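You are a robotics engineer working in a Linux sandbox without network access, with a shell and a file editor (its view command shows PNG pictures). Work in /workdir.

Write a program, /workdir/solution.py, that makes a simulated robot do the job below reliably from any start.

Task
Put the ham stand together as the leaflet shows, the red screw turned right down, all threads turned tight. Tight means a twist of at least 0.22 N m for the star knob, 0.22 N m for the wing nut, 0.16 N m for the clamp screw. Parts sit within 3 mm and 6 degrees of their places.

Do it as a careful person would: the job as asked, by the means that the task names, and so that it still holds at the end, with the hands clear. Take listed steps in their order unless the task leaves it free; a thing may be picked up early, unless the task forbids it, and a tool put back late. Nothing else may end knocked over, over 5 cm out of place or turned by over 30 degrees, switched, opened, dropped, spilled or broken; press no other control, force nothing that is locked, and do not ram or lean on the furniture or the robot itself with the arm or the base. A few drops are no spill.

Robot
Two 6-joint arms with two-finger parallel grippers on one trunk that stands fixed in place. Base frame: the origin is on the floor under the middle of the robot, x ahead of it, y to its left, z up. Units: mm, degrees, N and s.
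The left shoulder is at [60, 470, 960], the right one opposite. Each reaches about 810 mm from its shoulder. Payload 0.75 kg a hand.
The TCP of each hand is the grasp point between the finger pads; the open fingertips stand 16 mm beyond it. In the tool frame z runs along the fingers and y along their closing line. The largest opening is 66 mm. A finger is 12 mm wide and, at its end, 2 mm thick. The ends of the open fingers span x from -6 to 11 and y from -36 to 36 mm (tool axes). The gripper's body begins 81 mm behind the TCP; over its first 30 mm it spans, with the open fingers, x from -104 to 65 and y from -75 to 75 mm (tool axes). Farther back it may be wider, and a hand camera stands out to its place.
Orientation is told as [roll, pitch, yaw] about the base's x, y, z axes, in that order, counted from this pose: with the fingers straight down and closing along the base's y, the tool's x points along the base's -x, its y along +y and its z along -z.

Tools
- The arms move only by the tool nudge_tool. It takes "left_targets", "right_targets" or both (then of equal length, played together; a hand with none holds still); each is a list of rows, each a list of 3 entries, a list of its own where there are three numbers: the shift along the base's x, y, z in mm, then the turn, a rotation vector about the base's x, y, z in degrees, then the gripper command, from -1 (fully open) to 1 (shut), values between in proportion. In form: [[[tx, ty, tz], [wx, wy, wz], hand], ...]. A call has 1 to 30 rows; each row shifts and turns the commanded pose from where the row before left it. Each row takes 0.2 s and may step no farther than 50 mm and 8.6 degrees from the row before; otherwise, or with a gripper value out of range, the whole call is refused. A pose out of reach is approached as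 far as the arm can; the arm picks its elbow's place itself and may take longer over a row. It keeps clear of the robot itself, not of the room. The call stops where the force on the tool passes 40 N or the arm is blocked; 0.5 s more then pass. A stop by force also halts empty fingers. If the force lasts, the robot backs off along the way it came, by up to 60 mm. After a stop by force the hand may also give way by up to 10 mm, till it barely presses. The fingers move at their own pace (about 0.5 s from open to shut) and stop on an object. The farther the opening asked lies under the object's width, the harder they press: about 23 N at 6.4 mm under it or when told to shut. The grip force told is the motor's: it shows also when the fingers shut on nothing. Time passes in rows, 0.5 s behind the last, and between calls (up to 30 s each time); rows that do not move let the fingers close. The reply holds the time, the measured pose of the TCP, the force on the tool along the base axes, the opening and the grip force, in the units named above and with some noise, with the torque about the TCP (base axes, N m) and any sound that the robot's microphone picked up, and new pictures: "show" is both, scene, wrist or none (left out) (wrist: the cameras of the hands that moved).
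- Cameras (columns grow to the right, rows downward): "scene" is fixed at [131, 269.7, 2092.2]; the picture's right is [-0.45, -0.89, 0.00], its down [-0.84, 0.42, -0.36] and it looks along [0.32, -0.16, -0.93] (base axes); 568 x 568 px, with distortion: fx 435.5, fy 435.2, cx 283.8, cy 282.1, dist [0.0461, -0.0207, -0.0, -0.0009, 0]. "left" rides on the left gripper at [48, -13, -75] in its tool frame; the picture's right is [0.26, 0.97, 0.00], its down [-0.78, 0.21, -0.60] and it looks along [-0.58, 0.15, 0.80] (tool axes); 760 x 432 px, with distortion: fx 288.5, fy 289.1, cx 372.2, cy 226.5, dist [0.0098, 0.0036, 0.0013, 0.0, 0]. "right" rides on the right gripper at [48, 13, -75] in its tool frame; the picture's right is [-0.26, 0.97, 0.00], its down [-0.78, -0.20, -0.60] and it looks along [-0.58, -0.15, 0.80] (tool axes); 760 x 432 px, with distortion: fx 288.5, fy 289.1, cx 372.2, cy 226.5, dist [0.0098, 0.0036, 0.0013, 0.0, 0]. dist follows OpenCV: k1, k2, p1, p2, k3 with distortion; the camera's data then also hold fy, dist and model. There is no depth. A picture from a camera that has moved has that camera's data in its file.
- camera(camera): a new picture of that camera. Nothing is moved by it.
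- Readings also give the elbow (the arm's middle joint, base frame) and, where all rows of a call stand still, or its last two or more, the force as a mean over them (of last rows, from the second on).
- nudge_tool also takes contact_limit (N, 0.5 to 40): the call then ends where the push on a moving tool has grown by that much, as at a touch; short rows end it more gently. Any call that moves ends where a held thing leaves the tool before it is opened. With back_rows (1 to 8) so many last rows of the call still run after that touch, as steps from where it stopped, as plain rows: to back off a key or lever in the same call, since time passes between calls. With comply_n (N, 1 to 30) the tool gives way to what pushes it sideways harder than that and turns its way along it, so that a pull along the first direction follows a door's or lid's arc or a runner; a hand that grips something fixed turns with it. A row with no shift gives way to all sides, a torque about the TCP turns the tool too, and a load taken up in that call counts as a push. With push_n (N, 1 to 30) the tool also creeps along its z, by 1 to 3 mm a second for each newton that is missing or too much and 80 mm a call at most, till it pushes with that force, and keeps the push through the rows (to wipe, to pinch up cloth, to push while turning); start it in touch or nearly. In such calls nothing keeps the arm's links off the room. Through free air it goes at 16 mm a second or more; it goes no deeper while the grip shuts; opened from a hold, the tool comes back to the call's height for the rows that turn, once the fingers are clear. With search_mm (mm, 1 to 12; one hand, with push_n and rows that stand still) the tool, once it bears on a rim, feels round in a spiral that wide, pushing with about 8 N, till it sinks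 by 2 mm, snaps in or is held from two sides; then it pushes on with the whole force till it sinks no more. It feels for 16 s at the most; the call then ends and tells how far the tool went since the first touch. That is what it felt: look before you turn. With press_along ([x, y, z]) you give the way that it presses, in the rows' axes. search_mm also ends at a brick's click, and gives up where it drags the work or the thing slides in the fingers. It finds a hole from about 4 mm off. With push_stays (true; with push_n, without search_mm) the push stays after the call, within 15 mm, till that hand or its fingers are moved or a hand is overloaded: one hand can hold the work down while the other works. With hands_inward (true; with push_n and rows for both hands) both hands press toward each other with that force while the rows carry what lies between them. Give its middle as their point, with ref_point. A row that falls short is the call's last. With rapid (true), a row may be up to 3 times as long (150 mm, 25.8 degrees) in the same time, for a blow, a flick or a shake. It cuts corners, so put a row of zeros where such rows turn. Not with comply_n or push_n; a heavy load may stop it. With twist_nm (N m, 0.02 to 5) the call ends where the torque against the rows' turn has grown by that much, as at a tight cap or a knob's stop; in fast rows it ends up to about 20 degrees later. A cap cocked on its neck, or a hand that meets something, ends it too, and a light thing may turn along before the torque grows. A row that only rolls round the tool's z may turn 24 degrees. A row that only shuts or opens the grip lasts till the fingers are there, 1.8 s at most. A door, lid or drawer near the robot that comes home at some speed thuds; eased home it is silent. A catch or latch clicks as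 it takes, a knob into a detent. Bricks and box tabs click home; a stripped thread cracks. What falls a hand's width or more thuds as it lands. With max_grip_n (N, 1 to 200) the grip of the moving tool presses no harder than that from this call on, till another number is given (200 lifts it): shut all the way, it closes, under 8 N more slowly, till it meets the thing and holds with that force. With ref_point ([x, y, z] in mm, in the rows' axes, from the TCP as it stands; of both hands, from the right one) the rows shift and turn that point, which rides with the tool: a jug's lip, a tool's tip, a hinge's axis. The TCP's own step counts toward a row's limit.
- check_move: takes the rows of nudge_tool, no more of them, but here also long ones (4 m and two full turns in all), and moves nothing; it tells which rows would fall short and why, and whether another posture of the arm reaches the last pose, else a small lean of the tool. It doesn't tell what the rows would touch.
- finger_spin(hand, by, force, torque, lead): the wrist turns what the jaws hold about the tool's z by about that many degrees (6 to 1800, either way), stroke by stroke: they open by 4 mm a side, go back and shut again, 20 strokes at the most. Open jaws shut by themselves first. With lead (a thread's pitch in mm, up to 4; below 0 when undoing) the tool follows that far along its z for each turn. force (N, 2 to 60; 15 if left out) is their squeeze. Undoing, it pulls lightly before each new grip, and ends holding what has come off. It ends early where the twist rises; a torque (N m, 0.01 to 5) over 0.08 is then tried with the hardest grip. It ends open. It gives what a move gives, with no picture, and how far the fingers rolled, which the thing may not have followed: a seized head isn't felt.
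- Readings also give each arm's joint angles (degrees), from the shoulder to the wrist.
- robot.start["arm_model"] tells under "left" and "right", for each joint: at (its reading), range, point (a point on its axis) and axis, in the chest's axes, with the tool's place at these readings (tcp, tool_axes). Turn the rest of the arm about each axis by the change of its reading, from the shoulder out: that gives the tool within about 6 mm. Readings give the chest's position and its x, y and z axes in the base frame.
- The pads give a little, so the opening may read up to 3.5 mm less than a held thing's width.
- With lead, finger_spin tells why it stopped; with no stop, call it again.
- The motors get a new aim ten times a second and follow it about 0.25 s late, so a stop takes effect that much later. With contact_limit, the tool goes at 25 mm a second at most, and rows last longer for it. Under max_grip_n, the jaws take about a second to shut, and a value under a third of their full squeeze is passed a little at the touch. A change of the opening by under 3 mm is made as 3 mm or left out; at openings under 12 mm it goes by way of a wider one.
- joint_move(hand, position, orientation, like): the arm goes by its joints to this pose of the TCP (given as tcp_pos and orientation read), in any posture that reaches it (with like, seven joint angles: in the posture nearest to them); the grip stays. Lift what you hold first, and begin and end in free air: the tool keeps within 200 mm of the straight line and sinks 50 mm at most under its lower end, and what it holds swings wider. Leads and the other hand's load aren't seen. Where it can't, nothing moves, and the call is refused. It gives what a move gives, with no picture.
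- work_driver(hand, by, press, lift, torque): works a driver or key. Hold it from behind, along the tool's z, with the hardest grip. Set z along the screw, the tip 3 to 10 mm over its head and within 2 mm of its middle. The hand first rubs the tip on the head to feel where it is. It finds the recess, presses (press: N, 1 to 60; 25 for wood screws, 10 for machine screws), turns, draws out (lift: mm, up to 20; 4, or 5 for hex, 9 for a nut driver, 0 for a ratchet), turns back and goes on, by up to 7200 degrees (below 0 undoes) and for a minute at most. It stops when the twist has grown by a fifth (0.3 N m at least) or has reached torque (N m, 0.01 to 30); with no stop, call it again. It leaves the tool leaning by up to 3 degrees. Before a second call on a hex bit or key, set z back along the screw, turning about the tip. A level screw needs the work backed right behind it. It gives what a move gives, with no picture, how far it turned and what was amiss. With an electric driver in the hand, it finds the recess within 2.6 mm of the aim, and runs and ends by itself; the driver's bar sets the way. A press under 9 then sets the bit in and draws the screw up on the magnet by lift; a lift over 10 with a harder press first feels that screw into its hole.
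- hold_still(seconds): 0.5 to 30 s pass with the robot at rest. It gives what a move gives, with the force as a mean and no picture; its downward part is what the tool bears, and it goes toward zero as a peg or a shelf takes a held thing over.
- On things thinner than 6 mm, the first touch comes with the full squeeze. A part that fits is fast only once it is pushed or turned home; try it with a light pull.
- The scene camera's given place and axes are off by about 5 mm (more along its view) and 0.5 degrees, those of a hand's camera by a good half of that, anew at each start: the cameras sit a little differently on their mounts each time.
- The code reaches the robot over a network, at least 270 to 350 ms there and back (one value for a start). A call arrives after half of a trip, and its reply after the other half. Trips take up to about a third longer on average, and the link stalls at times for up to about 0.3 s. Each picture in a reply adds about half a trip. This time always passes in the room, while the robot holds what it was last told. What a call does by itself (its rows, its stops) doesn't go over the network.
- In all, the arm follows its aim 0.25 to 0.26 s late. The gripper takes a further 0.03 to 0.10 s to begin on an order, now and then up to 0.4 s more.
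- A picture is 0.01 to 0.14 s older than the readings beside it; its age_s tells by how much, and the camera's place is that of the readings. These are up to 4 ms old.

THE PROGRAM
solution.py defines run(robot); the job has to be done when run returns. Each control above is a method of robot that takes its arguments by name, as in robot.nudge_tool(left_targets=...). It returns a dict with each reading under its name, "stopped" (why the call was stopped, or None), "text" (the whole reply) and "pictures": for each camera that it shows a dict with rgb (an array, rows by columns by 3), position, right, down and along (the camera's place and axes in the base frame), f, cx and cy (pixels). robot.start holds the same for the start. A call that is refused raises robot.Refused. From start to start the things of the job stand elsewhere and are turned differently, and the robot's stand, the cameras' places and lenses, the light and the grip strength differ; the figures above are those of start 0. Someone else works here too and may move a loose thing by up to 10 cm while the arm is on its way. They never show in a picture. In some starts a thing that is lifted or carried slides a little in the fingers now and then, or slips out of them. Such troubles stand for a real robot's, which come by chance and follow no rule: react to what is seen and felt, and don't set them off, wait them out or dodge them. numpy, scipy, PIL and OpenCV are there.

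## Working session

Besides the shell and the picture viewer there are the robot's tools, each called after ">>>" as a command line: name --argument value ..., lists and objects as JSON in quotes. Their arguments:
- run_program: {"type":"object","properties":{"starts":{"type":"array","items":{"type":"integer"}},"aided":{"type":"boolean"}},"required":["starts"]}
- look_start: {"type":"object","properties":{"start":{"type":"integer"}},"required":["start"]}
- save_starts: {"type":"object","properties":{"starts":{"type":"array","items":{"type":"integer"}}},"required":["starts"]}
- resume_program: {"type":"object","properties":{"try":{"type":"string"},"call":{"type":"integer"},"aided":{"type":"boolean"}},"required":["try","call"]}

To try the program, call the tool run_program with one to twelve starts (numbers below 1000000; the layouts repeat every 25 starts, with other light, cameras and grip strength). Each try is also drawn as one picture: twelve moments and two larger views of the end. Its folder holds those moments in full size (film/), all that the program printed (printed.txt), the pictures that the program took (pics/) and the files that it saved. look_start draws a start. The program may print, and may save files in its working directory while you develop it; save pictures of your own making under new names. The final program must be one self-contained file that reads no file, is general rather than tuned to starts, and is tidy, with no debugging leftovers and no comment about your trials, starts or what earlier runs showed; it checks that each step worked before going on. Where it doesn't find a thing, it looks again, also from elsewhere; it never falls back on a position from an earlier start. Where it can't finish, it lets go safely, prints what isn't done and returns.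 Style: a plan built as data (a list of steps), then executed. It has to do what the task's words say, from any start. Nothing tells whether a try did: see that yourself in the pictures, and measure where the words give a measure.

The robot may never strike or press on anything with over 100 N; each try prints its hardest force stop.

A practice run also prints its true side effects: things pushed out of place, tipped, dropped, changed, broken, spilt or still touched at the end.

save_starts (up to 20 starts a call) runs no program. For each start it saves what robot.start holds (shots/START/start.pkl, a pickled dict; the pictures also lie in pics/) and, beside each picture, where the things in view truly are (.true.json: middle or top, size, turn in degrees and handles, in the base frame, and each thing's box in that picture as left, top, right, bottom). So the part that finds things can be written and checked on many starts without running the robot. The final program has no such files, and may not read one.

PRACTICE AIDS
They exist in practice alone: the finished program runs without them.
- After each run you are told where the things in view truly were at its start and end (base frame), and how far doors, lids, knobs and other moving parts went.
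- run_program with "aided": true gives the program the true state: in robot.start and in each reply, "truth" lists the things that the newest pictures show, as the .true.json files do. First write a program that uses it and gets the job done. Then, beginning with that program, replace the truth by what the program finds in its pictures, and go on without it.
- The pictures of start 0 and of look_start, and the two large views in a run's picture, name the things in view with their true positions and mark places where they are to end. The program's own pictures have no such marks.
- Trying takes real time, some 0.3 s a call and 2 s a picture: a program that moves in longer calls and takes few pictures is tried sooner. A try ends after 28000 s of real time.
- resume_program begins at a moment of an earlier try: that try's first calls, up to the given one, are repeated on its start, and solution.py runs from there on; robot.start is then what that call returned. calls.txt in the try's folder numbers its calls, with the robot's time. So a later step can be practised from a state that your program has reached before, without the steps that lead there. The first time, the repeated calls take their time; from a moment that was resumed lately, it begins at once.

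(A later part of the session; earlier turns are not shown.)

```bash
cd /workdir && cat src/00_head.py src/90_plan.py src/95_run.py src/30_arm.py
```

```text
import base64
import copy
import io
import itertools
import lzma
from contextlib import contextmanager, suppress
from dataclasses import dataclass, field
from functools import cache, cached_property

import cv2
import numpy as np
from scipy.linalg import block_diag
from scipy.spatial import ConvexHull
from scipy.spatial.transform import Rotation
from scipy.special import expit, softmax



# ---------------------------------------------------------------------------------------------
# The job, in the leaflet's order.
# ---------------------------------------------------------------------------------------------
@dataclass(eq=False)
class Step:
    name: str
    kind: str
    seat: np.ndarray        # the part's pose on the board when it is home, or when its thread is about to bite
    entry: float            # the height at which its underside meets the post or hole
    free_fall: float = 0    # from how high over its seat it may be left to slide home
    travel: float = 0       # for a thread: how far it is to be screwed down
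    twist: float = 0        # for a thread: the twist that makes it tight, N m
    host: str = None        # the part that has its hole, if that is not in the board
    spread: float = 0       # how far to either side of its middle it has to find its way in
    shallow: bool = False   # whether it can seem to be in while an edge still lies on the rim
    part: Part = None       # the part that is taken for it

    @property
    def depth(self):
        return self.entry - self.seat[2, 3]

    @property
    def home(self):
        return shifted(self.seat, -self.travel * EZ)

    def accepts(self, offset):
        """Whether a part with this pose in the seat's frame is home, or on its thread."""
        shape, offset = PARTS[self.kind], nearest_twin(self.kind, offset, np.eye(4))
        *aside, up = apply(offset, shape.middle) - shape.middle
        if self.twist:
            has_bitten = up < -1.5
            return norm(aside) < 4 and -self.travel - 4 < up < self.depth + 0.5 and angle(offset[:3, 2], EZ) < (25 if has_bitten else 9)
        most_aside, most_up, most_turned = (2.5, 1.6, 3) if self.shallow else (4, 2.8, 9)
        return norm(aside) < most_aside and -6 < up < most_up and norm(turn_vector(offset)) < most_turned


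def pair(name, kind, x, y, z, entry, **more):
    return [Step(f'{side} {name}', kind, pose((sign * x, y, z)), entry, **more) for side, sign in (('far', 1), ('near', -1))]


PLAN = [
    Step('cradle foot on the studs', 'foot', pose((0, STUD_Y, DECK)), STUD_TOP, spread=STUD_X),
    *pair('wing nut', 'nut', STUD_X, STUD_Y, DECK + 15.5, STUD_TOP, travel=7.5, twist=0.22),
    Step('cradle in its foot', 'cradle', pose((0, STUD_Y, DECK + 8)), DECK + 28, free_fall=10, host='foot'),
    Step('drip dish in the recess', 'dish', pose((0, RECESS_Y, DECK - 5), turn(90 * EZ)), DECK, spread=40, shallow=True),
    *pair('steady pin', 'pin', PIN_X, PIN_Y, DECK - 17, DECK),
    *pair('foot ring', 'ring', ROD_X, ROD_Y, DECK, ROD_TOP, free_fall=65),
    *pair('column', 'column', ROD_X, ROD_Y, DECK + 10, ROD_TOP, free_fall=50),
    Step('yoke on the columns', 'yoke', pose((0, ROD_Y, DECK + 90)), ROD_TOP, free_fall=35, spread=ROD_X),
    *pair('spacer sleeve', 'sleeve', ROD_X, ROD_Y, DECK + 118, ROD_TOP, free_fall=25),
    Step('clamp bar', 'bar', pose((0, ROD_Y, DECK + 148)), ROD_TOP, free_fall=10, spread=ROD_X),
    *pair('star knob', 'knob', ROD_X, ROD_Y, DECK + 166.5, ROD_TOP, travel=6.5, twist=0.22),
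    Step('red clamp screw', 'screw', pose((0, ROD_Y, DECK + 143)), DECK + 160, free_fall=6, travel=7.5, twist=0.16, host='bar'),
]
LOOSE_FITS = [step for step in PLAN if step.kind in ('cradle', 'dish', 'pin')]     # looked at once more at the end


def step_for(kind):
    return next((step for step in PLAN if step.kind == kind), None)


def run(robot):
    job, left = Job(robot), PLAN + LOOSE_FITS
    try:
        job.survey()
        while left:
            job.do(left[0])
            left.pop(0)
    except (Trouble, GiveUp, robot.Refused) as trouble:
        print('Giving up:', trouble)
    with suppress(Trouble, robot.Refused):
        job.stand_down()
    print('Not done: ' + ', '.join(dict.fromkeys(step.name for step in left)) if left else 'The ham stand is put together.')


# ---------------------------------------------------------------------------------------------
# The arms. Joint angles are degrees, poses here are told from the shoulder.
# ---------------------------------------------------------------------------------------------
ELBOW_OUT, UPPER_ARM, FOREARM, HAND = 60.0, 300.0, 300.0, 199.8
SHOULDERS = {'left': np.array([60.0, 470.0, 960.0]), 'right': np.array([60.0, -470.0, 960.0])}
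JOINT_LOW = np.array([-170, -95, 24, -165, 12, -168.0])
JOINT_HIGH = np.array([170, 67, 160, 165, 123, 168.0])
FINGERS_DOWN = np.diag([-1.0, 1.0, -1.0])
EASY_REACH = 592.0      # from the shoulder to the wrist
WIDEST = 66.0
COUNTER = 900.0
LEVEL = np.diag([1, 1, 0.12])       # weights under which the height hardly counts


class Trouble(Exception):
    """Something did not come out as it should."""


class Stopped(Trouble):
    """The robot ended a move early."""

    @property
    def is_slip(self):
        return 'left the tool' in str(self)

    @property
    def is_twist(self):
        return 'torque grew' in str(self)


class NoWay(Trouble):
    """Something stands between the arm and its goal."""


class Lost(Trouble):
    """A part is not where it was thought to be."""


class GiveUp(Exception):
    """Further tries are of no use."""


def hinge(axis, degrees):
    """Rotation matrices about the base's y (axis 1) or z (axis 2) for an array of angles."""
    c, s = np.cos(np.radians(degrees)), np.sin(np.radians(degrees))
    i, j = (axis + 1) % 3, (axis + 2) % 3
    matrix = np.zeros(np.shape(degrees) + (3, 3))
    matrix[..., axis, axis], matrix[..., i, i], matrix[..., j, j] = 1, c, c
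    matrix[..., i, j], matrix[..., j, i] = -s, s
    return matrix


def links(joints):
    """The elbow's and the wrist's place and the tool's rotation."""
    q = np.moveaxis(np.asarray(joints, float), -1, 0)
    upper = hinge(2, q[0]) @ hinge(1, q[1])
    fore = upper @ hinge(1, q[2])
    elbow = upper @ np.array([ELBOW_OUT, 0, UPPER_ARM])
    return elbow, elbow + FOREARM * fore[..., 2], fore @ hinge(2, q[3]) @ hinge(1, q[4]) @ hinge(2, q[5])


def forward(joints):
    _, wrist, rotation = links(joints)
    tool = np.zeros(wrist.shape[:-1] + (4, 4))
    tool[..., :3, :3], tool[..., :3, 3], tool[..., 3, 3] = rotation, wrist + HAND * rotation[..., 2], 1
    return tool


def backward(tool):
    """The joint angles for tool poses, elbow up; out of reach, the elbow's angle is below its range."""
    wrist = tool[..., :3, 3] - HAND * tool[..., :3, 2]
    upper, lead = np.hypot(ELBOW_OUT, UPPER_ARM), np.arctan2(ELBOW_OUT, UPPER_ARM)
    bend = np.arccos(np.clip((np.sum(wrist ** 2, -1) - upper ** 2 - FOREARM ** 2) / (2 * upper * FOREARM), -1, 1))
    waist = np.degrees(np.arctan2(wrist[..., 1], wrist[..., 0]))
    shoulder = np.degrees(np.arctan2(np.hypot(wrist[..., 0], wrist[..., 1]), wrist[..., 2]) - lead
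                          - np.arctan2(FOREARM * np.sin(bend), upper + FOREARM * np.cos(bend)))
    elbow = np.degrees(bend + lead)
    w = np.swapaxes(hinge(2, waist) @ hinge(1, shoulder + elbow), -1, -2) @ tool[..., :3, :3]
    hand = np.degrees([np.arctan2(w[..., 1, 2], w[..., 0, 2]), np.arccos(np.clip(w[..., 2, 2], -1, 1)),
                       np.arctan2(w[..., 2, 1], -w[..., 2, 0])])
    return np.stack([waist, shoulder, elbow, *hand], -1)


def leeway(joints):
    """How many degrees the joint that is nearest to the end of its working range has left."""
    return np.minimum(joints - JOINT_LOW, JOINT_HIGH - joints).min(-1)


def strain(joints):
    """How bad postures are: near the end of a joint's range, and stretched out, where the arm is least steady."""
    spare = np.stack([leeway(joints) / 4, (joints[..., 2] - JOINT_LOW[2]) / 12])
    return np.where(spare[0] > 0, 2.5 * np.exp(-abs(spare)).sum(0), np.inf)


def aim(bearing, tilt, roll=0.0):
    """The tool's rotation with the fingers leaning out of the vertical toward a bearing."""
    return hinge(2, bearing) @ hinge(1, -np.asarray(tilt)) @ FINGERS_DOWN @ hinge(2, -np.asarray(roll))


def droop(joints):
    """How far the soft joints give way to the arm's weight, and the friction that holds each back."""
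    elbow, wrist, rotation = links(joints)
    q = np.moveaxis(np.asarray(joints, float), -1, 0)
    hand, fore = wrist + HAND / 2 * rotation[..., 2], (elbow + wrist) / 2
    upper = 0.4 * elbow + 0.7 * fore + 0.9 * hand
    lower = 0.7 * fore + 0.9 * hand - 1.6 * elbow
    outward = hinge(2, q[0])[..., 0]
    shoulder, bend, none = np.sum(upper * outward, -1) / 102, np.sum(lower * outward, -1) / 102, 0 * q[0]
    pitch_axis = (hinge(2, q[0]) @ hinge(1, q[1] + q[2]) @ hinge(2, q[3]))[..., 1]
    load = np.cross(hand - wrist, -EZ) * 0.9 / 102
    sag = [none, 0.16 * shoulder, 0.17 * bend, 0.8 * np.sum(load * unit(wrist - elbow), -1),
           0.3 * np.sum(load * pitch_axis, -1), none]
    friction = [none + 0.28, 0.15 + 0.06 * abs(shoulder), none + 0.45, none + 0.13, none + 0.11, none + 0.22]
    return np.stack(sag, -1), np.stack(friction, -1)


class Arm:
    """One arm: its readings, its calibration and the rows that move it."""

    def __init__(self, robot, side):
        self.robot, self.side = robot, side
        self.read(robot.start)
        self.base = pose(SHOULDERS[side])       # the shoulder in the world
        self.offsets = np.zeros(6)              # true joint angles less their readings
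        self.given_mount = inverse(forward(self.joints)) @ self.camera_pose(robot.start['pictures'][side])
        self.mount = self.given_mount           # the camera in the tool's frame
        self.way = np.zeros(6)                  # the way that each joint has last moved
        self.aimed = self.joints - 0.75 * droop(self.joints)[0]
        self.width = self.opening
        self.hand = 1 if side == 'left' else -1
        self.parked = backward(pose([190, 0, 200], aim(0, 0))) + 60 * self.hand * np.eye(6)[0]

    def read(self, reply):
        side = self.side
        rotation = Rotation.from_euler('xyz', reply[side + '_orientation'], degrees=True).as_matrix()
        self.joints = backward(pose(reply[side + '_tcp_pos'] - SHOULDERS[side], rotation @ FINGERS_DOWN))
        self.opening = reply[side + '_opening']
        self.force, self.torque = np.array(reply[side + '_ft_force']), np.array(reply[side + '_wrist_torque'])

    def camera_pose(self, picture):
        return shifted(picture_pose(picture), -SHOULDERS[self.side])

    def place(self, joints):
        """Where the tool truly is at these readings."""
        return self.base @ forward(joints + self.offsets)

    def solve(self, tool):
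        return backward(inverse(self.base) @ tool) - self.offsets

    @property
    def tool(self):
        return self.place(self.joints)

    def send(self, aims, wait=False, **options):
        """Commands joint angles as rows, after waiting for the fingers if told so."""
        last, grip = forward(self.aimed), float(np.clip(1 - 2 * self.width / WIDEST, -1, 1))
        rows = [[[0, 0, 0], [0, 0, 0], grip]] * wait
        for joints in aims:
            goal = forward(joints)
            shift, spin = goal[:3, 3] - last[:3, 3], turn_vector(goal[:3, :3] @ last[:3, :3].T)
            count = int(max(norm(shift) / 49, norm(spin) / 8.5)) + 1
            rows += [[(shift / count).tolist(), (spin / count).tolist(), grip]] * count
            last, self.aimed = goal, joints
        for first in range(0, len(rows), 30):
            reply = self.robot.nudge_tool(**{self.side + '_targets': rows[first:first + 30]}, **options)
            self.read(reply)
            if reply['stopped']:
                self.way[:] = 0
                self.anchor()
                raise Stopped(reply['stopped'])

    def anchor(self):
        """In free air: takes the readings as the result of what was last commanded."""
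        sag, friction = droop(self.joints)
        self.aimed = self.joints - sag + friction * self.way

    def follow(self, path, free=True, **options):
        """Goes along joint angles, leading each joint by its sag and its friction."""
        path, reached, ways = np.asarray(path), self.joints.copy(), []
        for joints in path:
            moves = abs(joints - reached) > 0.08
            self.way[moves], reached[moves] = np.sign(joints - reached)[moves], joints[moves]
            ways.append(self.way.copy())
        sag, friction = droop(path)
        self.send(path - sag + friction * ways, **options)
        if free:
            self.anchor()

    def travel(self, stops):
        """Goes by the joints through some postures, easing off at the end."""
        path = [self.joints]
        for stop in stops:
            start = path[-1]
            count = int(max(norm((forward(stop) - forward(start))[:3, 3]) / 40, norm(stop - start) / 11)) + 1
            path += [start + (stop - start) * k / count for k in range(1, count + 1)]
        ending = [path[-2] + (path[-1] - path[-2]) * share for share in (0.6, 0.9, 1.0)]
        self.follow(path[1:-1] + ending)

    def slide(self, goal, pace=12.0, **options):
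        """Moves the tool straight to a pose, so many mm a row."""
        start = self.tool
        spin = norm(turn_vector(goal[:3, :3] @ start[:3, :3].T))
        count = int(max(norm(goal[:3, 3] - start[:3, 3]) / pace, spin / 6)) + 1
        shares = np.r_[np.arange(1, count), count - 0.3, count] / count
        self.follow(self.solve(np.array([blend(start, goal, share) for share in shares])), **options)

    def fix(self, joints, points, goals, weights, first=3):
        """Joint angles, changed from the wrist or the elbow on, that bring some points of the tool nearest to their goals."""
        movable = np.eye(6)[first:]
        placed = carry(self.place(joints + np.r_[np.zeros((1, 6)), 0.1 * movable]), points) @ weights
        slope = (placed[1:] - placed[0]).reshape(len(movable), -1) / 0.1
        step = np.linalg.solve(slope @ slope.T + 0.1 * np.eye(len(movable)), slope @ (goals @ weights - placed[0]).ravel())
        return joints + step @ movable

    def nudged(self, joints, points, offset):
        """Joint angles in which the wrist has taken some points of the tool aside."""
        return self.fix(joints, points, apply(self.place(joints), points) + offset, LEVEL)

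    def trim(self, goal, points, weights, tolerance):
        """Makes up for what friction has left undone, with the finest joints that can; tells what is left."""
        goals, resisted = apply(goal, points), np.zeros(3)

        def miss(joints):
            return norm((apply(self.place(joints), points) - goals) @ weights, axis=1).max()

        for coarse in (True, True, True, True, False, False, False):
            wrist, elbow = (self.fix(self.joints, points, goals, weights, first) for first in (3, 2))
            fine = [joints for joints in (wrist, elbow) if miss(joints) < tolerance and abs(joints - self.joints).max() < 3]
            if miss(self.joints) > tolerance and (coarse or miss(self.joints) > miss(wrist) + tolerance / 2):
                self.follow([(*fine, self.solve(goal))[0] if coarse else wrist])
                resisted += np.mean(goals - apply(self.tool, points), axis=0) * (coarse and not fine)
            if norm(resisted) > 13:
                break
        return miss(self.joints)

    def relax(self):
        """Takes the push off what the hand touches."""
        self.way[:] = 0
        self.follow([self.joints], free=False)

    def grip(self, width):
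        self.width = width
        self.send([], wait=True)

    def look(self, held_width=0.0):
        """A view from the hand; a held thing spreads the fingers a little more than they read."""
        picture = self.robot.camera(camera=self.side)['pictures'][self.side]
        joints = backward(self.camera_pose(picture) @ inverse(self.given_mount))
        return View(picture, self, joints, np.clip(held_width - 0.5, self.opening, self.opening + 4))
```

```bash
cd /workdir && cat src/55_fit.py src/60_routes.py dev_run.py dev_log.py
```

```text
# ---------------------------------------------------------------------------------------------
# Finding things in pictures and fitting their outlines.
# ---------------------------------------------------------------------------------------------
def outline(shape, placement, view, blockers=()):
    """What a view should show of a shape's silhouette and rims: points, pixels, normals, lengths and which are rims."""
    eye = apply(inverse(placement), view.pose[:3, 3])
    edges, rims = shape.edges, shape.rims
    edges = edges[(edges[:, 6:9] @ eye + edges[:, 9] > 0) != (edges[:, 10:13] @ eye + edges[:, 13] > 0)]
    rims = rims[np.sum(unit(eye - rims[:, :3]) * rims[:, 9:], 1) > 0.35]
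    points, stretch = np.vstack([edges[:, :3], rims[:, :3]]), np.vstack([edges[:, 3:6], rims[:, 3:6]])
    is_rim = np.arange(len(points)) >= len(edges)
    out = unit(np.cross(points - eye, stretch))
    out *= np.sign(np.sum(out * np.vstack([edges[:, 6:9] + edges[:, 10:13], rims[:, 6:9]]), 1))[:, None]
    distance = norm(points - eye, axis=1)
    own = shape.hit(eye, unit(points + out * (distance * ~is_rim / view.focus[0])[:, None] - eye))
    points, ahead, beside = (apply(placement, points + step) for step in (0, stretch, out))
    shown = np.where(is_rim, own > distance - 1, own == np.inf) & view.shows(points)
    for other, place in blockers:
        back = inverse(place)
        origin, rays = apply(back, view.pose[:3, 3]), unit(points - view.pose[:3, 3]) @ back[:3, :3].T
        near = shown & (norm(other.middle - origin) ** 2 - (rays @ (other.middle - origin)) ** 2 < other.radius ** 2)
        if near.any():
            shown[near] = other.hit(origin, rays[near]) > distance[near] - 2
    pixels, ahead, beside = view.project(np.array([points, ahead, beside])[:, shown])
    normals = unit((ahead - pixels)[:, ::-1] * (1, -1))
    normals *= np.sign(np.sum(normals * (beside - pixels), 1))[:, None]
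    return points[shown], pixels, normals, norm(ahead - pixels, axis=1), is_rim[shown]


def misfits(model, placement, views, reach, blockers, sharp=False):
    """For each bit of outline: its point, the way out, how far out its border lies (mm), its trust, length and blur."""
    rows = [np.zeros((0, 10))]
    for view, (label, shape) in itertools.product(views, model.items()):
        others = [(other, placement) for other in model.values() if other is not shape]
        points, pixels, normals, length, is_rim = outline(shape, placement, view, [*blockers, *others])
        if len(points):
            local = view.local(points)
            pixel = local[:, 2] / view.focus[0]
            offset, trust = (view.edge if sharp else view.border)(label, pixels, normals, is_rim, np.maximum(reach / pixel, 2.5))
            out = np.c_[normals, -np.sum(normals * local[:, :2], 1) / local[:, 2]] @ view.pose[:3, :3].T
            rows.append(np.c_[points, out, offset * pixel, trust, length * pixel, np.hypot(0.2, 0.5 * pixel)])
    return np.vstack(rows)


def sinkings(shape, placement):
    """Rows like those of misfits for the corners of a shape that lie under the ground."""
    corners = apply(placement, shape.corners)
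    depth = ground().height(corners[:, None] + box((-3, 3), (-3, 3), (0,))).min(1) - corners[:, 2]
    under = (depth > 0.2) & (SOCKETS.distance(corners) > 4)
    return np.array([np.r_[corner, EZ, min(down, 2), 1, 60 / under.sum(), 0.4]
                     for corner, down in zip(corners[under], depth[under])]).reshape(-1, 10)


@dataclass
class Fit:
    pose: np.ndarray
    share: float        # how much of the outline lies on a border in the pictures
    length: float       # mm of outline in sight
    overlap: float = 0  # how far the silhouette and the patch with its label are the same

    @property
    def score(self):
        return (self.share + 2 * self.overlap) / 3


def refine(model, placement, views, spread, reaches=(8, 4, 2, 1.2, 1.2), blockers=(), axes=np.eye(3), grounded=False, sharp=False):
    """Moves a model (shapes by label) onto the pictures; spread is how far it may shift and turn along the axes."""
    start, shape = placement, next(iter(model.values()))
    prior = block_diag(axes, axes) @ np.diag(np.asarray(spread, float) ** -2) @ block_diag(axes, axes).T
    for reach in reaches:
        seen, centre = misfits(model, placement, views, reach, blockers, sharp), apply(placement, shape.middle)
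        rows = np.vstack([seen, sinkings(shape, placement)]) if grounded else seen
        slope = np.c_[rows[:, 3:6], np.radians(np.cross(rows[:, :3] - centre, rows[:, 3:6]))]
        offset, trust, length, blur = rows[:, 6:].T
        gone = np.r_[centre - apply(start, shape.middle), turn_vector(placement[:3, :3] @ start[:3, :3].T)]
        step = np.zeros(6)
        for tolerance in (1.5, 0.7, 0.4, 0.3):
            scale = np.maximum(tolerance * reach, 1.5 * blur)
            weight = trust * length / 10 / blur ** 2 / (1 + ((offset - slope @ step) / scale) ** 2)
            step = np.linalg.solve(slope.T @ (slope * weight[:, None]) + prior, slope.T @ (weight * offset) - prior @ gone)
        placement = shifted(about(centre, step[3:]) @ placement, step[:3])
    fitting, worth = (row[:len(seen)] for row in (trust / (1 + ((offset - slope @ step) / (2.5 * blur)) ** 4), length / blur))
    return Fit(placement, fitting @ worth / (worth.sum() + 1e-9), length[:len(seen)].sum())


def coverage(kind, placements, view, centre, blockers):
    """For poses of a part about a point: the areas in a view where it is and shows, is and fails to show, and shows besides."""
    shape, eye = PARTS[kind], view.pose[:3, 3]
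    across = np.linalg.svd((centre - eye)[None])[2][1:]
    grid = centre + 1.3 * shape.radius * np.moveaxis(np.mgrid[-1:1:36j, -1:1:36j], 0, -1).reshape(-1, 2) @ across
    grid = grid[view.shows(grid) & (norm(grid - centre, axis=1) < 1.3 * shape.radius)]
    if not len(grid):
        return np.zeros((len(placements), 3))

    def depths(other, place):
        return other.hit(apply(inverse(place), eye), unit(grid - eye) @ place[:3, :3])

    own, *bare = (view.chance(label, view.project(grid)[None])[0] for label in (kind, 'nothing', 'board', 'leaflet'))
    hidden = np.min([depths(*blocker) for blocker in blockers] + [np.full(len(grid), 1e6)], axis=0)
    claimed = np.any([depths(other, place) < np.inf for other, place in blockers if other is shape], axis=0)
    covers = np.array([depths(shape, placement) < hidden + 2 for placement in placements])
    return np.c_[covers @ own, covers @ (0.4 * (1 - own) + 0.6 * sum(bare)), ~covers @ (own * ~claimed)]


def judge(kind, fits, views, blockers, centre=None):
    """Some fits of one part, the best first."""
    centre = apply(fits[0].pose, PARTS[kind].middle) if centre is None else centre
    areas = sum(coverage(kind, [fit.pose for fit in fits], view, centre, blockers) for view in views)
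    for fit, area in zip(fits, areas):
        fit.overlap = area[0] / (area.sum() + 5)
    return sorted(fits, key=lambda fit: -fit.score)


def presence(kind, placement, view, blockers):
    """How much of what a view should show of a part has its label; 1 if it should show next to nothing."""
    there, missing, _ = coverage(kind, [placement], view, apply(placement, PARTS[kind].middle), blockers)[0]
    return there / (there + missing) if there + missing > 12 else 1.0


def hulls(views):
    """For each kind of part the points over the counter that the views see as such, with their votes."""
    grid = np.hstack([np.mgrid[-140:290:5, -720:720:5, 3:90:6].reshape(3, -1),
                      np.mgrid[-80:80:5, -200:200:5, 93:230:6].reshape(3, -1)]).T.astype(np.float32)
    votes, sights = np.zeros((len(grid), len(PARTS)), np.float32), np.zeros(len(grid), np.uint8)
    for view in views:
        local = view.local(grid)
        cells = np.nonzero((local[:, 2] > 20) & (norm(local, axis=1) < 750) & (abs(local[:, 0]) < 1.5 * local[:, 2]))[0]
        pixels = view.pixels(local[cells])
        clear = view.is_clear(pixels)
        cells, (column, row) = cells[clear], (pixels[clear] / 2).astype(int).T
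        bare = sum(view.labels[label] / np.float32(255) for label in ('nothing', 'board', 'leaflet'))
        evidence = np.dstack([view.labels[kind] / np.float32(255) - 0.4 * bare - 0.05 for kind in PARTS])
        votes[cells] += evidence[row, column] * np.minimum(350 / local[cells, 2:], 1.5)
        sights[cells] += 1
    votes[sights < 2] = 0
    return {kind: (grid[own > 0.2], own[own > 0.2]) for kind, own in zip(PARTS, votes.T)}


def best_views(views, point, count):
    """The nearest views that show a point, from as many sides as may be."""
    views, chosen = [view for view in views if view.shows(point + box((-8, 8), (-8, 8), (0,))).sum() > 1], []
    while views and len(chosen) < count:
        def worth(view):
            sight = point - view.pose[:3, 3]
            return min([angle(sight, point - other.pose[:3, 3]) for other in chosen] + [35]) / norm(sight) ** 2
        chosen.append(max(views, key=worth))
        views.remove(chosen[-1])
    return chosen


def identify(kind, centre, views, blockers):
    """The pose of a part whose bulk lies about a point, whichever way up it is."""
    shape, model, loose = PARTS[kind], {kind: PARTS[kind]}, (15, 15, 15, 25, 25, 25)
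    views = best_views(views, centre, 6)
    if not views:
        return Fit(pose(centre), 0, 0)
    guesses = [pose(centre - rotation @ shape.bulk, rotation) for rotation in attitudes(kind, LIES[kind], 30)]
    guesses = [shifted(guess, -min(ground().clearance(guess[None], shape.corners)[0], 0) * EZ) for guess in guesses]
    fits = [refine(model, guess, views[:3], loose, (12, 8, 5, 3), blockers, grounded=True) for guess in guesses]
    fits = [refine(model, fit.pose, views, loose, (5, 3, 2, 1.2, 1.2), blockers, grounded=True)
            for fit in judge(kind, fits, views, blockers, centre)[:5]]
    return judge(kind, fits, views, blockers)[0]


def likeliest(shape, points, votes):
    """The middle of the strongest cluster of votes."""
    centre = max(points[np.argsort(-votes)[:200]], key=lambda point: votes ** 2 @ (norm(points - point, axis=1) < 12))
    for reach in (1.5, 1.2, 1.0):
        near = norm(points - centre, axis=1) < reach * shape.radius
        centre = np.average(points[near], axis=0, weights=votes[near] ** 3 + 1e-9)
    return centre


def find_leaflet(views):
    """The pose of the leaflet's stand behind the board."""
    views = sorted(views, key=lambda view: -view.labels['leaflet'].sum(dtype=int))[:8]
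    fits = [refine({'leaflet': LEAFLET}, pose((260, y, 0)), views, (40, 60, 0.1, 0.01, 0.01, 10), (50, 30, 16, 8, 4))
            for y in (-190, -120)]
    return max(fits, key=lambda fit: fit.share).pose


# ---------------------------------------------------------------------------------------------
# Ways through the room, and places to look from.
# ---------------------------------------------------------------------------------------------
def between(start, stop):
    count = int(max(norm((forward(stop) - forward(start))[:3, 3]) / 8, norm(stop - start) / 3)) + 2
    return np.linspace(start, stop, count)


def route(arm, relief, goal, points, leniency=0):
    """Postures that lead from the arm's to the goal, with room for the hand and these points (tool frame)."""
    ends = np.array([arm.joints, goal])
    end_room, tools = relief.room_for(arm, ends, points), arm.place(ends)

    def lifted(tool, lift, back=0.0):
        wrist = backed(tool, HAND)[:3, 3] - arm.base[:3, 3]
        farthest = np.sqrt(max(max(norm(wrist), EASY_REACH) ** 2 - (wrist[2] + lift) ** 2, 0))
        inward = -unit(wrist * (1, 1, 0)) * max(back, norm(wrist[:2]) - farthest)
        return np.clip(arm.solve(shifted(tool, lift * EZ + inward)), JOINT_LOW, JOINT_HIGH)

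    def ways_out(tool):
        upward = [(30, 0), (70, 0), (120, 0), (120, 50), (180, 0), (180, 80), (250, 40), (250, 130)]
        rearward = [(40, 0), (40, 50), (90, 20), (70, 110)]
        return [lifted(tool, *step) for step in upward] + [lifted(backed(tool, back), lift) for back, lift in rearward]

    @cache
    def passable(start, stop, care):
        path = between(stops[start], stops[stop])
        away = norm(arm.place(path)[:, None, :3, 3] - tools[:, :3, 3], axis=-1)
        at_ends = np.minimum(end_room - 1.2, 0.6 * care * end_room)
        freed = at_ends + away - 15     # where an end seems to touch something, that excuses only the first bit of the way
        wanted = np.maximum(at_ends + 0.1 * care * away, np.minimum(freed, 0.1 * care * freed)).min(1)
        return start == stop or np.all(relief.room_for(arm, path, points) >= np.minimum(wanted, 14 * care) - leniency)

    middle = arm.place(ends.mean(0))
    detours = [lifted(middle, max(height - middle[2, 3], 0), back) for height, back in ((180, 0), (270, 30), (320, 120), (320, 220))]
    exits, entries = ([end, *ways_out(tool)] for end, tool in zip(ends, tools))
    stops, count = np.array(exits + entries + detours), len(exits)
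    options = [[0, a, *via, b, count] for a in range(count) for b in range(count, 2 * count)
               for via in [[]] + [[k] for k in range(2 * count, len(stops))]]
    options.sort(key=lambda option: norm(np.diff(stops[option], axis=0) * (2, 2, 2, 1, 1, 1), axis=1).sum())
    for care, option in itertools.product((1.0, 0.6, 0.3), options):
        legs = [(a, b) for a, b in zip(option, option[1:]) if a != b]
        if all(passable(*leg, care) for leg in [legs[0], legs[-1], *legs[1:-1]]):
            return [stops[stop] for _, stop in legs]
    raise NoWay(f'the {arm.side} arm finds no free way')


def lookouts(arm, relief, target, distances):
    """Postures in which the hand's camera has a clear sight of a point: joint angles, camera poses and room."""
    bearing, tilt, distance, row = np.array(list(itertools.product(
        np.arange(-180, 180, 15), (-15, 0, 15, 30, 45, 60), distances, (-0.5, -0.25, 0.0)))).T
    rotation, mount = aim(bearing, tilt), arm.mount
    sight = rotation @ mount[:3, :3] @ unit(np.c_[0 * row, row, 1 + 0 * row])[..., None]
    tools = np.tile(np.eye(4), (len(row), 1, 1))
    tools[:, :3, :3], tools[:, :3, 3] = rotation, target - sight[..., 0] * distance[:, None] - rotation @ mount[:3, 3]
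    joints = arm.solve(tools)
    joints = joints[(leeway(joints) > 2) & (joints[:, 2] > 32) & (sight[:, 2, 0] < -0.25)]
    joints = joints[relief.lets_see((arm.place(joints) @ mount)[:, :3, 3], target)]
    room = relief.room_for(arm, joints, finger_skin(WIDEST))
    return joints[room > 11], arm.place(joints[room > 11]) @ mount, room[room > 11]

import glob,traceback,sys,copy,resource
cv2.setNumThreads(1)
START=int(''.join(c for c in os.getcwd().split('start')[-1].split('_')[0] if c.isdigit()) or 0); SPY=JOB=None; SHOTS=[]; TRUTH={}; CUR=[None]; LEFT=[[]]
WB=np.r_[np.array({"0": [521.0, 5.0], "1": [471.0, 5.0], "2": [421.0, 105.0], "3": [471.0, 55.0], "4": [421.0, -45.0], "5": [421.0, 105.0], "6": [421.0, 105.0], "7": [571.0, 55.0], "8": [471.0, 5.0], "9": [421.0, 5.0], "10": [471.0, 105.0], "11": [371.0, 105.0], "12": [471.0, 5.0], "13": [521.0, -45.0], "14": [421.0, 105.0], "15": [421.0, 105.0], "16": [521.0, -45.0], "17": [421.0, 55.0], "18": [471.0, 5.0], "19": [371.0, 205.0], "20": [421.0, 55.0], "21": [521.0, 5.0], "22": [521.0, 55.0], "23": [471.0, 5.0], "24": [421.0, 105.0]}[str(START%25)])+[2,-5],900]
LOG=open('log.txt','w')
def log(*a):
    for f in [LOG]+[sys.stdout]*(a[0] in('FAILED','   !')): print('[%d %.0f]'%(SPY.n,SPY.clock),*[('%.2f'%x if isinstance(x,float) else x) for x in a],flush=True,file=f)
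def pv(T): return '(%.1f %.1f %.1f|%.0f %.0f %.0f)'%(*T[:3,3],*turn_vector(T))
def terr(p):
    C=[t for t in SPY.truth if KIND.get(t['name'])==p.kind]
    if not C: return ''
    t=min(C,key=lambda t:norm(t['centre']-WB-p.centre)); return 'truth%+.1f%+.1f%+.1f tilt %d/%.0f'%(*(t['centre']-WB-p.centre),t['tilt'],angle(p.pose[:3,2],EZ))
class Spy:
    def __init__(s,robot): s._r=robot; s.start=robot.start; s.Refused=robot.Refused; s.log=[]; s.n=0; s.clock=robot.start.get('clock',0); s.truth=[]; s.limit=1e9
    def __getattr__(s,name):
        def f(**k):
            if s.clock>s.limit and name=='camera': s.limit=1e9; raise GiveUp('DEV time cap')
            r=getattr(s._r,name)(**k); s.n+=1; s.clock=r.get('clock',s.clock)
            if name=='camera': s.truth=r.get('truth',[])
            odd={a:r[a] for a in r if 'reach' in a or 'sound' in a or 'hear' in a}
            if r.get('stopped') and 'twist_nm' not in k or odd: log('   !',r.get('stopped'),odd,sys._getframe(3).f_code.co_name,sys._getframe(4).f_code.co_name)
            s.log.append((s.n,name,k,{a:b for a,b in r.items() if a not in('pictures','truth')})); return r
        return f
def spy(cls,name):
    def deco(g):
        f=getattr(cls,name); setattr(cls,name,lambda s,*a,**k:g(f,s,*a,**k))
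    return deco
@spy(Arm,'look')
def _(f,a,*w):
    v=LASTVIEW[0]=f(a,*w); fr=sys._getframe(2); tag='<'.join(x.name for x in traceback.extract_stack()[::-1] if x.name not in('_','<lambda>'))[:70]; v.no=len(SHOTS)
    cv2.imwrite('v%03d.jpg'%v.no,v.rgb[...,::-1],[cv2.IMWRITE_JPEG_QUALITY,96]); h=JOB.held
    SHOTS.append(dict(no=v.no,n=SPY.n,tag=tag,step=CUR[0],side=a.side,joints=v.joints,opening=v.opening,pose=v.pose,mount=a.mount,pic=dict(f=v.focus[0],fy=v.focus[1],cx=v.centre[0],cy=v.centre[1],dist=v.dist),truth=SPY.truth,
        parts=[(p.kind,p.pose,p.seated,id(p)) for p in JOB.parts],held=h and (id(h.part),h.hold,dict(h.pinch.__dict__)),board=JOB.board,scenery=JOB.scenery,fits=[]))
    return v
@spy(Bench,'spot')
def _(f,s,kinds,views):
    for v in views: SHOTS[v.no].update(pose=v.pose,mount=v.arm.mount)
    n=len(s.parts); f(s,kinds,views); SPY.truth=[t for v in views for t in SHOTS[v.no]['truth']]
    bad=[(p.kind,p.centre.round(),terr(p)) for p in s.parts[n:] if min([norm(t['centre']-WB-p.centre) for t in SPY.truth if KIND.get(t['name'])==p.kind]+[99])>4 or len(kinds)==1]
    if len(kinds)>1 or s.parts[n:]: log('spot',len(views),'views; odd',bad if SPY.truth else [(p.kind,p.centre.round()) for p in s.parts[n:] if len(kinds)==1],'missing',[k for k in KIT if s.missing(k)])
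LASTFIT=[None]
_judge=judge
def judge(*a,**k): r=_judge(*a,**k); LASTFIT[0]=r[0]; return r
def lf(): return '%.2f/%.2f'%(LASTFIT[0].share,LASTFIT[0].overlap) if LASTFIT[0] else ''
@spy(Bench,'locate')
def _(f,s,p,views):
    old=p.pose; ok=False
    try: f(s,p,views); ok=True
    finally:
        if views: SHOTS[views[-1].no]['fits'].append((p.kind,p.pose,ok)); log('  locate v%d'%views[-1].no,ok,'moved %.1f'%displacement(p.kind,old,p.pose),lf(),terr(p))
@spy(Job,'confirm')
def _(f,s,step):
    p=step.part; r=f(s,step); log('  confirm v%d'%(len(SHOTS)-1),r,lf(),pv(inverse(s.seat(step))@LASTFIT[0].pose),terr(p)); return r
@spy(Job,'approach')
def _(f,s,p,*a):
    k=f(s,p,*a); log('  pick',k.arm.side,'at',p.centre.round(),'cost %.1f'%k.cost,'pinch',[i for i,x in enumerate(PINCHES[p.kind]) if x is k.grasp.pinch][0],'tilt %.0f'%angle(k.tool[:3,2],-EZ),'hold',pv(k.grasp.hold)); return k
@spy(Held,'check')
def _(f,h,*a):
    old=h.hold; n=len(SHOTS)
    try: return f(h,*a)
    finally:
        n=len(SHOTS)-1; SHOTS[n]['fits'].append((h.part.kind,h.part.pose,'held')); d=inverse(h.hold)@old
        log('  hold v%d'%n,'open %.1f/%.1f'%(h.arm.opening,h.pinch.width),'shift(tool)',(apply(inverse(h.hold),h.part.shape.middle)-apply(inverse(old),h.part.shape.middle)).round(1),turn_vector(d).round(0),lf(),terr(h.part))
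LASTVIEW=[None]
@spy(Job,'fit_seat')
def _(f,s,*a): b=s.arms[0].base; f(s,*a); log('  board',s.board[:3,3].round(1),'REBASED '+pv(s.arms[0].base@inverse(b)) if b is not s.arms[0].base else '','yaw %.2f'%turn_vector(s.board)[2],*([pv(step_for(a[0].host).part.pose)] if step_for(a[0].host) else []))
@spy(Held,'lift')
def _(f,s,p):
    a=s.arm.tool[:3,3]; f(s,p); d=s.arm.tool[:3,3]-a
    if norm(d[:2])>6: log('  lifted',d.round())
@spy(Bench,'search')
def _(f,s,k,*a): n=len(SHOTS); log('  search',k,s.last_seen.get(k)); f(s,k,*a); log('  searched',k,len(SHOTS)-n,'views; missing',s.missing(k))
@spy(Held,'touch_down')
def _(f,s,d): log('  put down',pv(d.pose),'fall',d.fall,'cost %.1f'%d.cost); f(s,d)
@spy(Held,'enter')
def _(f,s,step,seat,*a):
    n=SPY.n; r=f(s,step,seat,*a); log('  enter',r,'calls',SPY.n-n,'tilt %.0f'%angle(s.arm.tool[:3,2],-EZ),'off',pv(inverse(shifted(seat,step.depth*EZ))@s.pose),'F',s.arm.force); return r
@spy(Job,'let_go')
def _(f,s,*a,**k): log('  let go at',pv(s.held.pose),'F',s.held.arm.force); return f(s,*a,**k)
@spy(Thread,'tighten')
def _(f,s): checkpoint([CUR[0]]+LEFT[0]); f(s)
@spy(Thread,'plan')
def _(f,s): f(s); log('  turning',s.arm.side,'tilt',angle(s.holds[::4,:3,2],-EZ).round(),'slant',(90-angle(s.holds[::4,:3,1],EZ)).round(),'elbow',s.arm.solve(s.tools)[::4,2].round(),'span',SWING*(len(s.holds)-1),'h %.1f to %.1f'%(s.height,s.lowest))
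def tinfo(s,T):
    return (apply(inverse(s.holds[s.at]),(0,0,GRIPS[s.part.kind][0]))@T[:3,:3].T+T[:3,3]-s.level(s.height)[:3,3]-GRIPS[s.part.kind][0]*EZ).round(1)
@spy(Thread,'rush')
def _(f,s,path):
    T=s.arm.tool; r=f(s,path); x=SPY.log[-1][3]; a=s.arm
    if not r or s.twist>.17 or abs(tinfo(s,T)).max()>3 or abs(tinfo(s,a.tool)).max()>4 or s.part.kind=='nut': log('  rush',s.at,'to %.0f'%s.turned,r,'open',a.opening,'M %.2f'%s.twist,'F',a.force,tinfo(s,T),tinfo(s,a.tool),(x['stopped'] or '')[0:7],(x['stopped'] or '')[22:40])
    return r
@spy(Thread,'lean_on')
def _(f,s,path):
    n=len(SPY.log); t=s.turned; r=f(s,path); a=s.arm; z=a.tool[:3,2]
    log('  lean',s.at,'%.0f to %.0f'%(t,s.turned),'M',' '.join('%.0f'%(100*l[3][a.side+'_wrist_torque'][2]) for l in SPY.log[n:]),'open',SPY.log[n][3][a.side+'_opening'],a.opening,'F',a.force,tinfo(s,a.tool)); return r
@spy(Job,'follow_board')
def _(f,s,*a):
    b=s.arms[0].base; n=len(SHOTS); f(s,*a)
    if len(SHOTS)>n: log('   !','board checked from afar',pv(s.arms[0].base@inverse(b)))
@spy(Thread,'work')
def _(f,s):
    g=s.close_in
    def c():
        r=g()
        if not r: log('  blocked',s.at,(s.arm.tool-s.tools[s.at])[:3,3].round(1))
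        return r
    s.close_in=c
    try: return f(s)
    finally: del s.close_in
@spy(Held,'lower')
def _(f,s,st,d):
    n=len(SPY.log); r=f(s,st,d); log('  lower',r,'fall',d.fall,'z',' '.join('%.0f'%(l[3][s.arm.side+'_tcp_pos'][2]-900) for l in SPY.log[n:] if l[1]=='nudge_tool')); return r
@spy(Thread,'watch')
def _(f,s,v):
    h,y=s.height,s.yaw
    try: f(s,v)
    finally: p=s.part; SHOTS[-1]['fits'].append((p.kind,p.pose,'thread')); log('  thread v%d'%SHOTS[-1]['no'],'z %.1f->%.1f'%(h,s.height),'yaw %.0f->%.0f'%(wrap(y),wrap(s.yaw)),lf(),terr(p))
_print=print
def print(*a,**k):
    if 'file' in k: return _print(*a,**k)
    log('   !',*a)
def save():
    pickle.dump(dict(shots=SHOTS,log=SPY.log,WB=WB),open('rec.pkl','wb'))
def checkpoint(left):
    JOB.arms[0].send([],wait=True); st=dict(JOB.__dict__); st['arms']=[{k:v for k,v in a.__dict__.items() if k!='robot'} for a in JOB.arms]; st['busy']=JOB.busy and JOB.busy.side; st['parts']=[dict(p.__dict__) for p in JOB.parts]; st['steps']=[JOB.parts.index(q.part) if q.part in JOB.parts else None for q in PLAN]; st.pop('held',0); st['looked_after']=[]; st.pop('robot',0)
    pickle.dump((st,left,SPY.n),open('ck_%.1f.pkl'%SPY.clock,'wb')); save(); log('CHECKPOINT next',left[:1],'cpu %.0f mem %d'%(time.process_time(),resource.getrusage(0).ru_maxrss/1000))
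def run(robot):
    global SPY,JOB
    SPY=Spy(robot); JOB=job=Job(SPY) if not SPY.clock else Job.__new__(Job); left=list(STEPS(START))
    try:
        if SPY.clock>0:
            ck=min(glob.glob('/workdir/runs/*_start%d*/ck_*.pkl'%START),key=lambda f:(round(abs(float(f.split('ck_')[1][:-4])-SPY.clock),1),-os.path.getmtime(f))); st,old,SPY.n=pickle.load(open(ck,'rb')); log('resume',ck)
            job.arms=[Arm.__new__(Arm) for _ in 'lr']
            for a,d in zip(job.arms,st.pop('arms')): a.__dict__.update(d); a.robot=SPY
            job.__dict__.update(st); job.busy=next((a for a in job.arms if a.side==st['busy']),None); job.parts=[Part(**d) for d in st['parts']]; [setattr(q,'part',job.parts[i]) for q,i in zip(PLAN,st['steps']) if i is not None]; left=[k for k in left if old and k>=old[0]]
        else: job.survey(); checkpoint(left)
        while left:
            CUR[0]=k=left.pop(0); LEFT[0]=left; step=PLAN[int(k)]; log('STEP',k,step.name); SPY.limit=SPY.clock+CAP
            try: job.do(step)
            except Exception as e:
                log('FAILED',repr(e),'' if isinstance(e,(Trouble,GiveUp)) else traceback.format_exc(),[x.name for x in traceback.extract_tb(e.__traceback__) if x.name not in('_','<lambda>')])
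                job.stand_down()
                if not GO_ON: break
            checkpoint(left)
        job.stand_down()
    finally: save()

import pickle,time,json,os
np.set_printoptions(suppress=True,linewidth=200,precision=2)
class Spy:
    """records what the robot is told and answers"""
    def __init__(s,robot): s._r=robot; s.start=robot.start; s.Refused=robot.Refused; s.log=[]; s.last=robot.start; s.n=0
    def __getattr__(s,name):
        def f(**k):
            r=getattr(s._r,name)(**k); s.last=r; s.n+=1
            odd=[a for a in r if 'reach' in a]
            if r.get('stopped') or odd: print('   !',s.n,r.get('stopped'),odd)
            s.log.append((name,k,{a:b for a,b in r.items() if a not in('pictures','text')})); return r
        return f
def layout_of(start):
    """board centre in the base frame, from the aided truth"""
    for s in range(25):
        T=json.load(open(f'/workdir/shots/{s}/pics/000_scene.true.json'))['things']
        if sum(any(norm(np.subtract(t['centre'],u['centre']))<3 for u in start['truth']) for t in T)>9: return s,np.r_[np.array(json.load(open('/workdir/boards.json'))[str(s)])+[2,-2],900]
KIND={'column foot ring':'ring','turned column':'column','spacer sleeve':'sleeve','steady pin':'pin','notched yoke':'yoke','clamp bar':'bar','cradle foot':'foot','ham cradle':'cradle','drip dish':'dish','star knob':'knob','wing nut':'nut','clamp screw':'screw'}
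```

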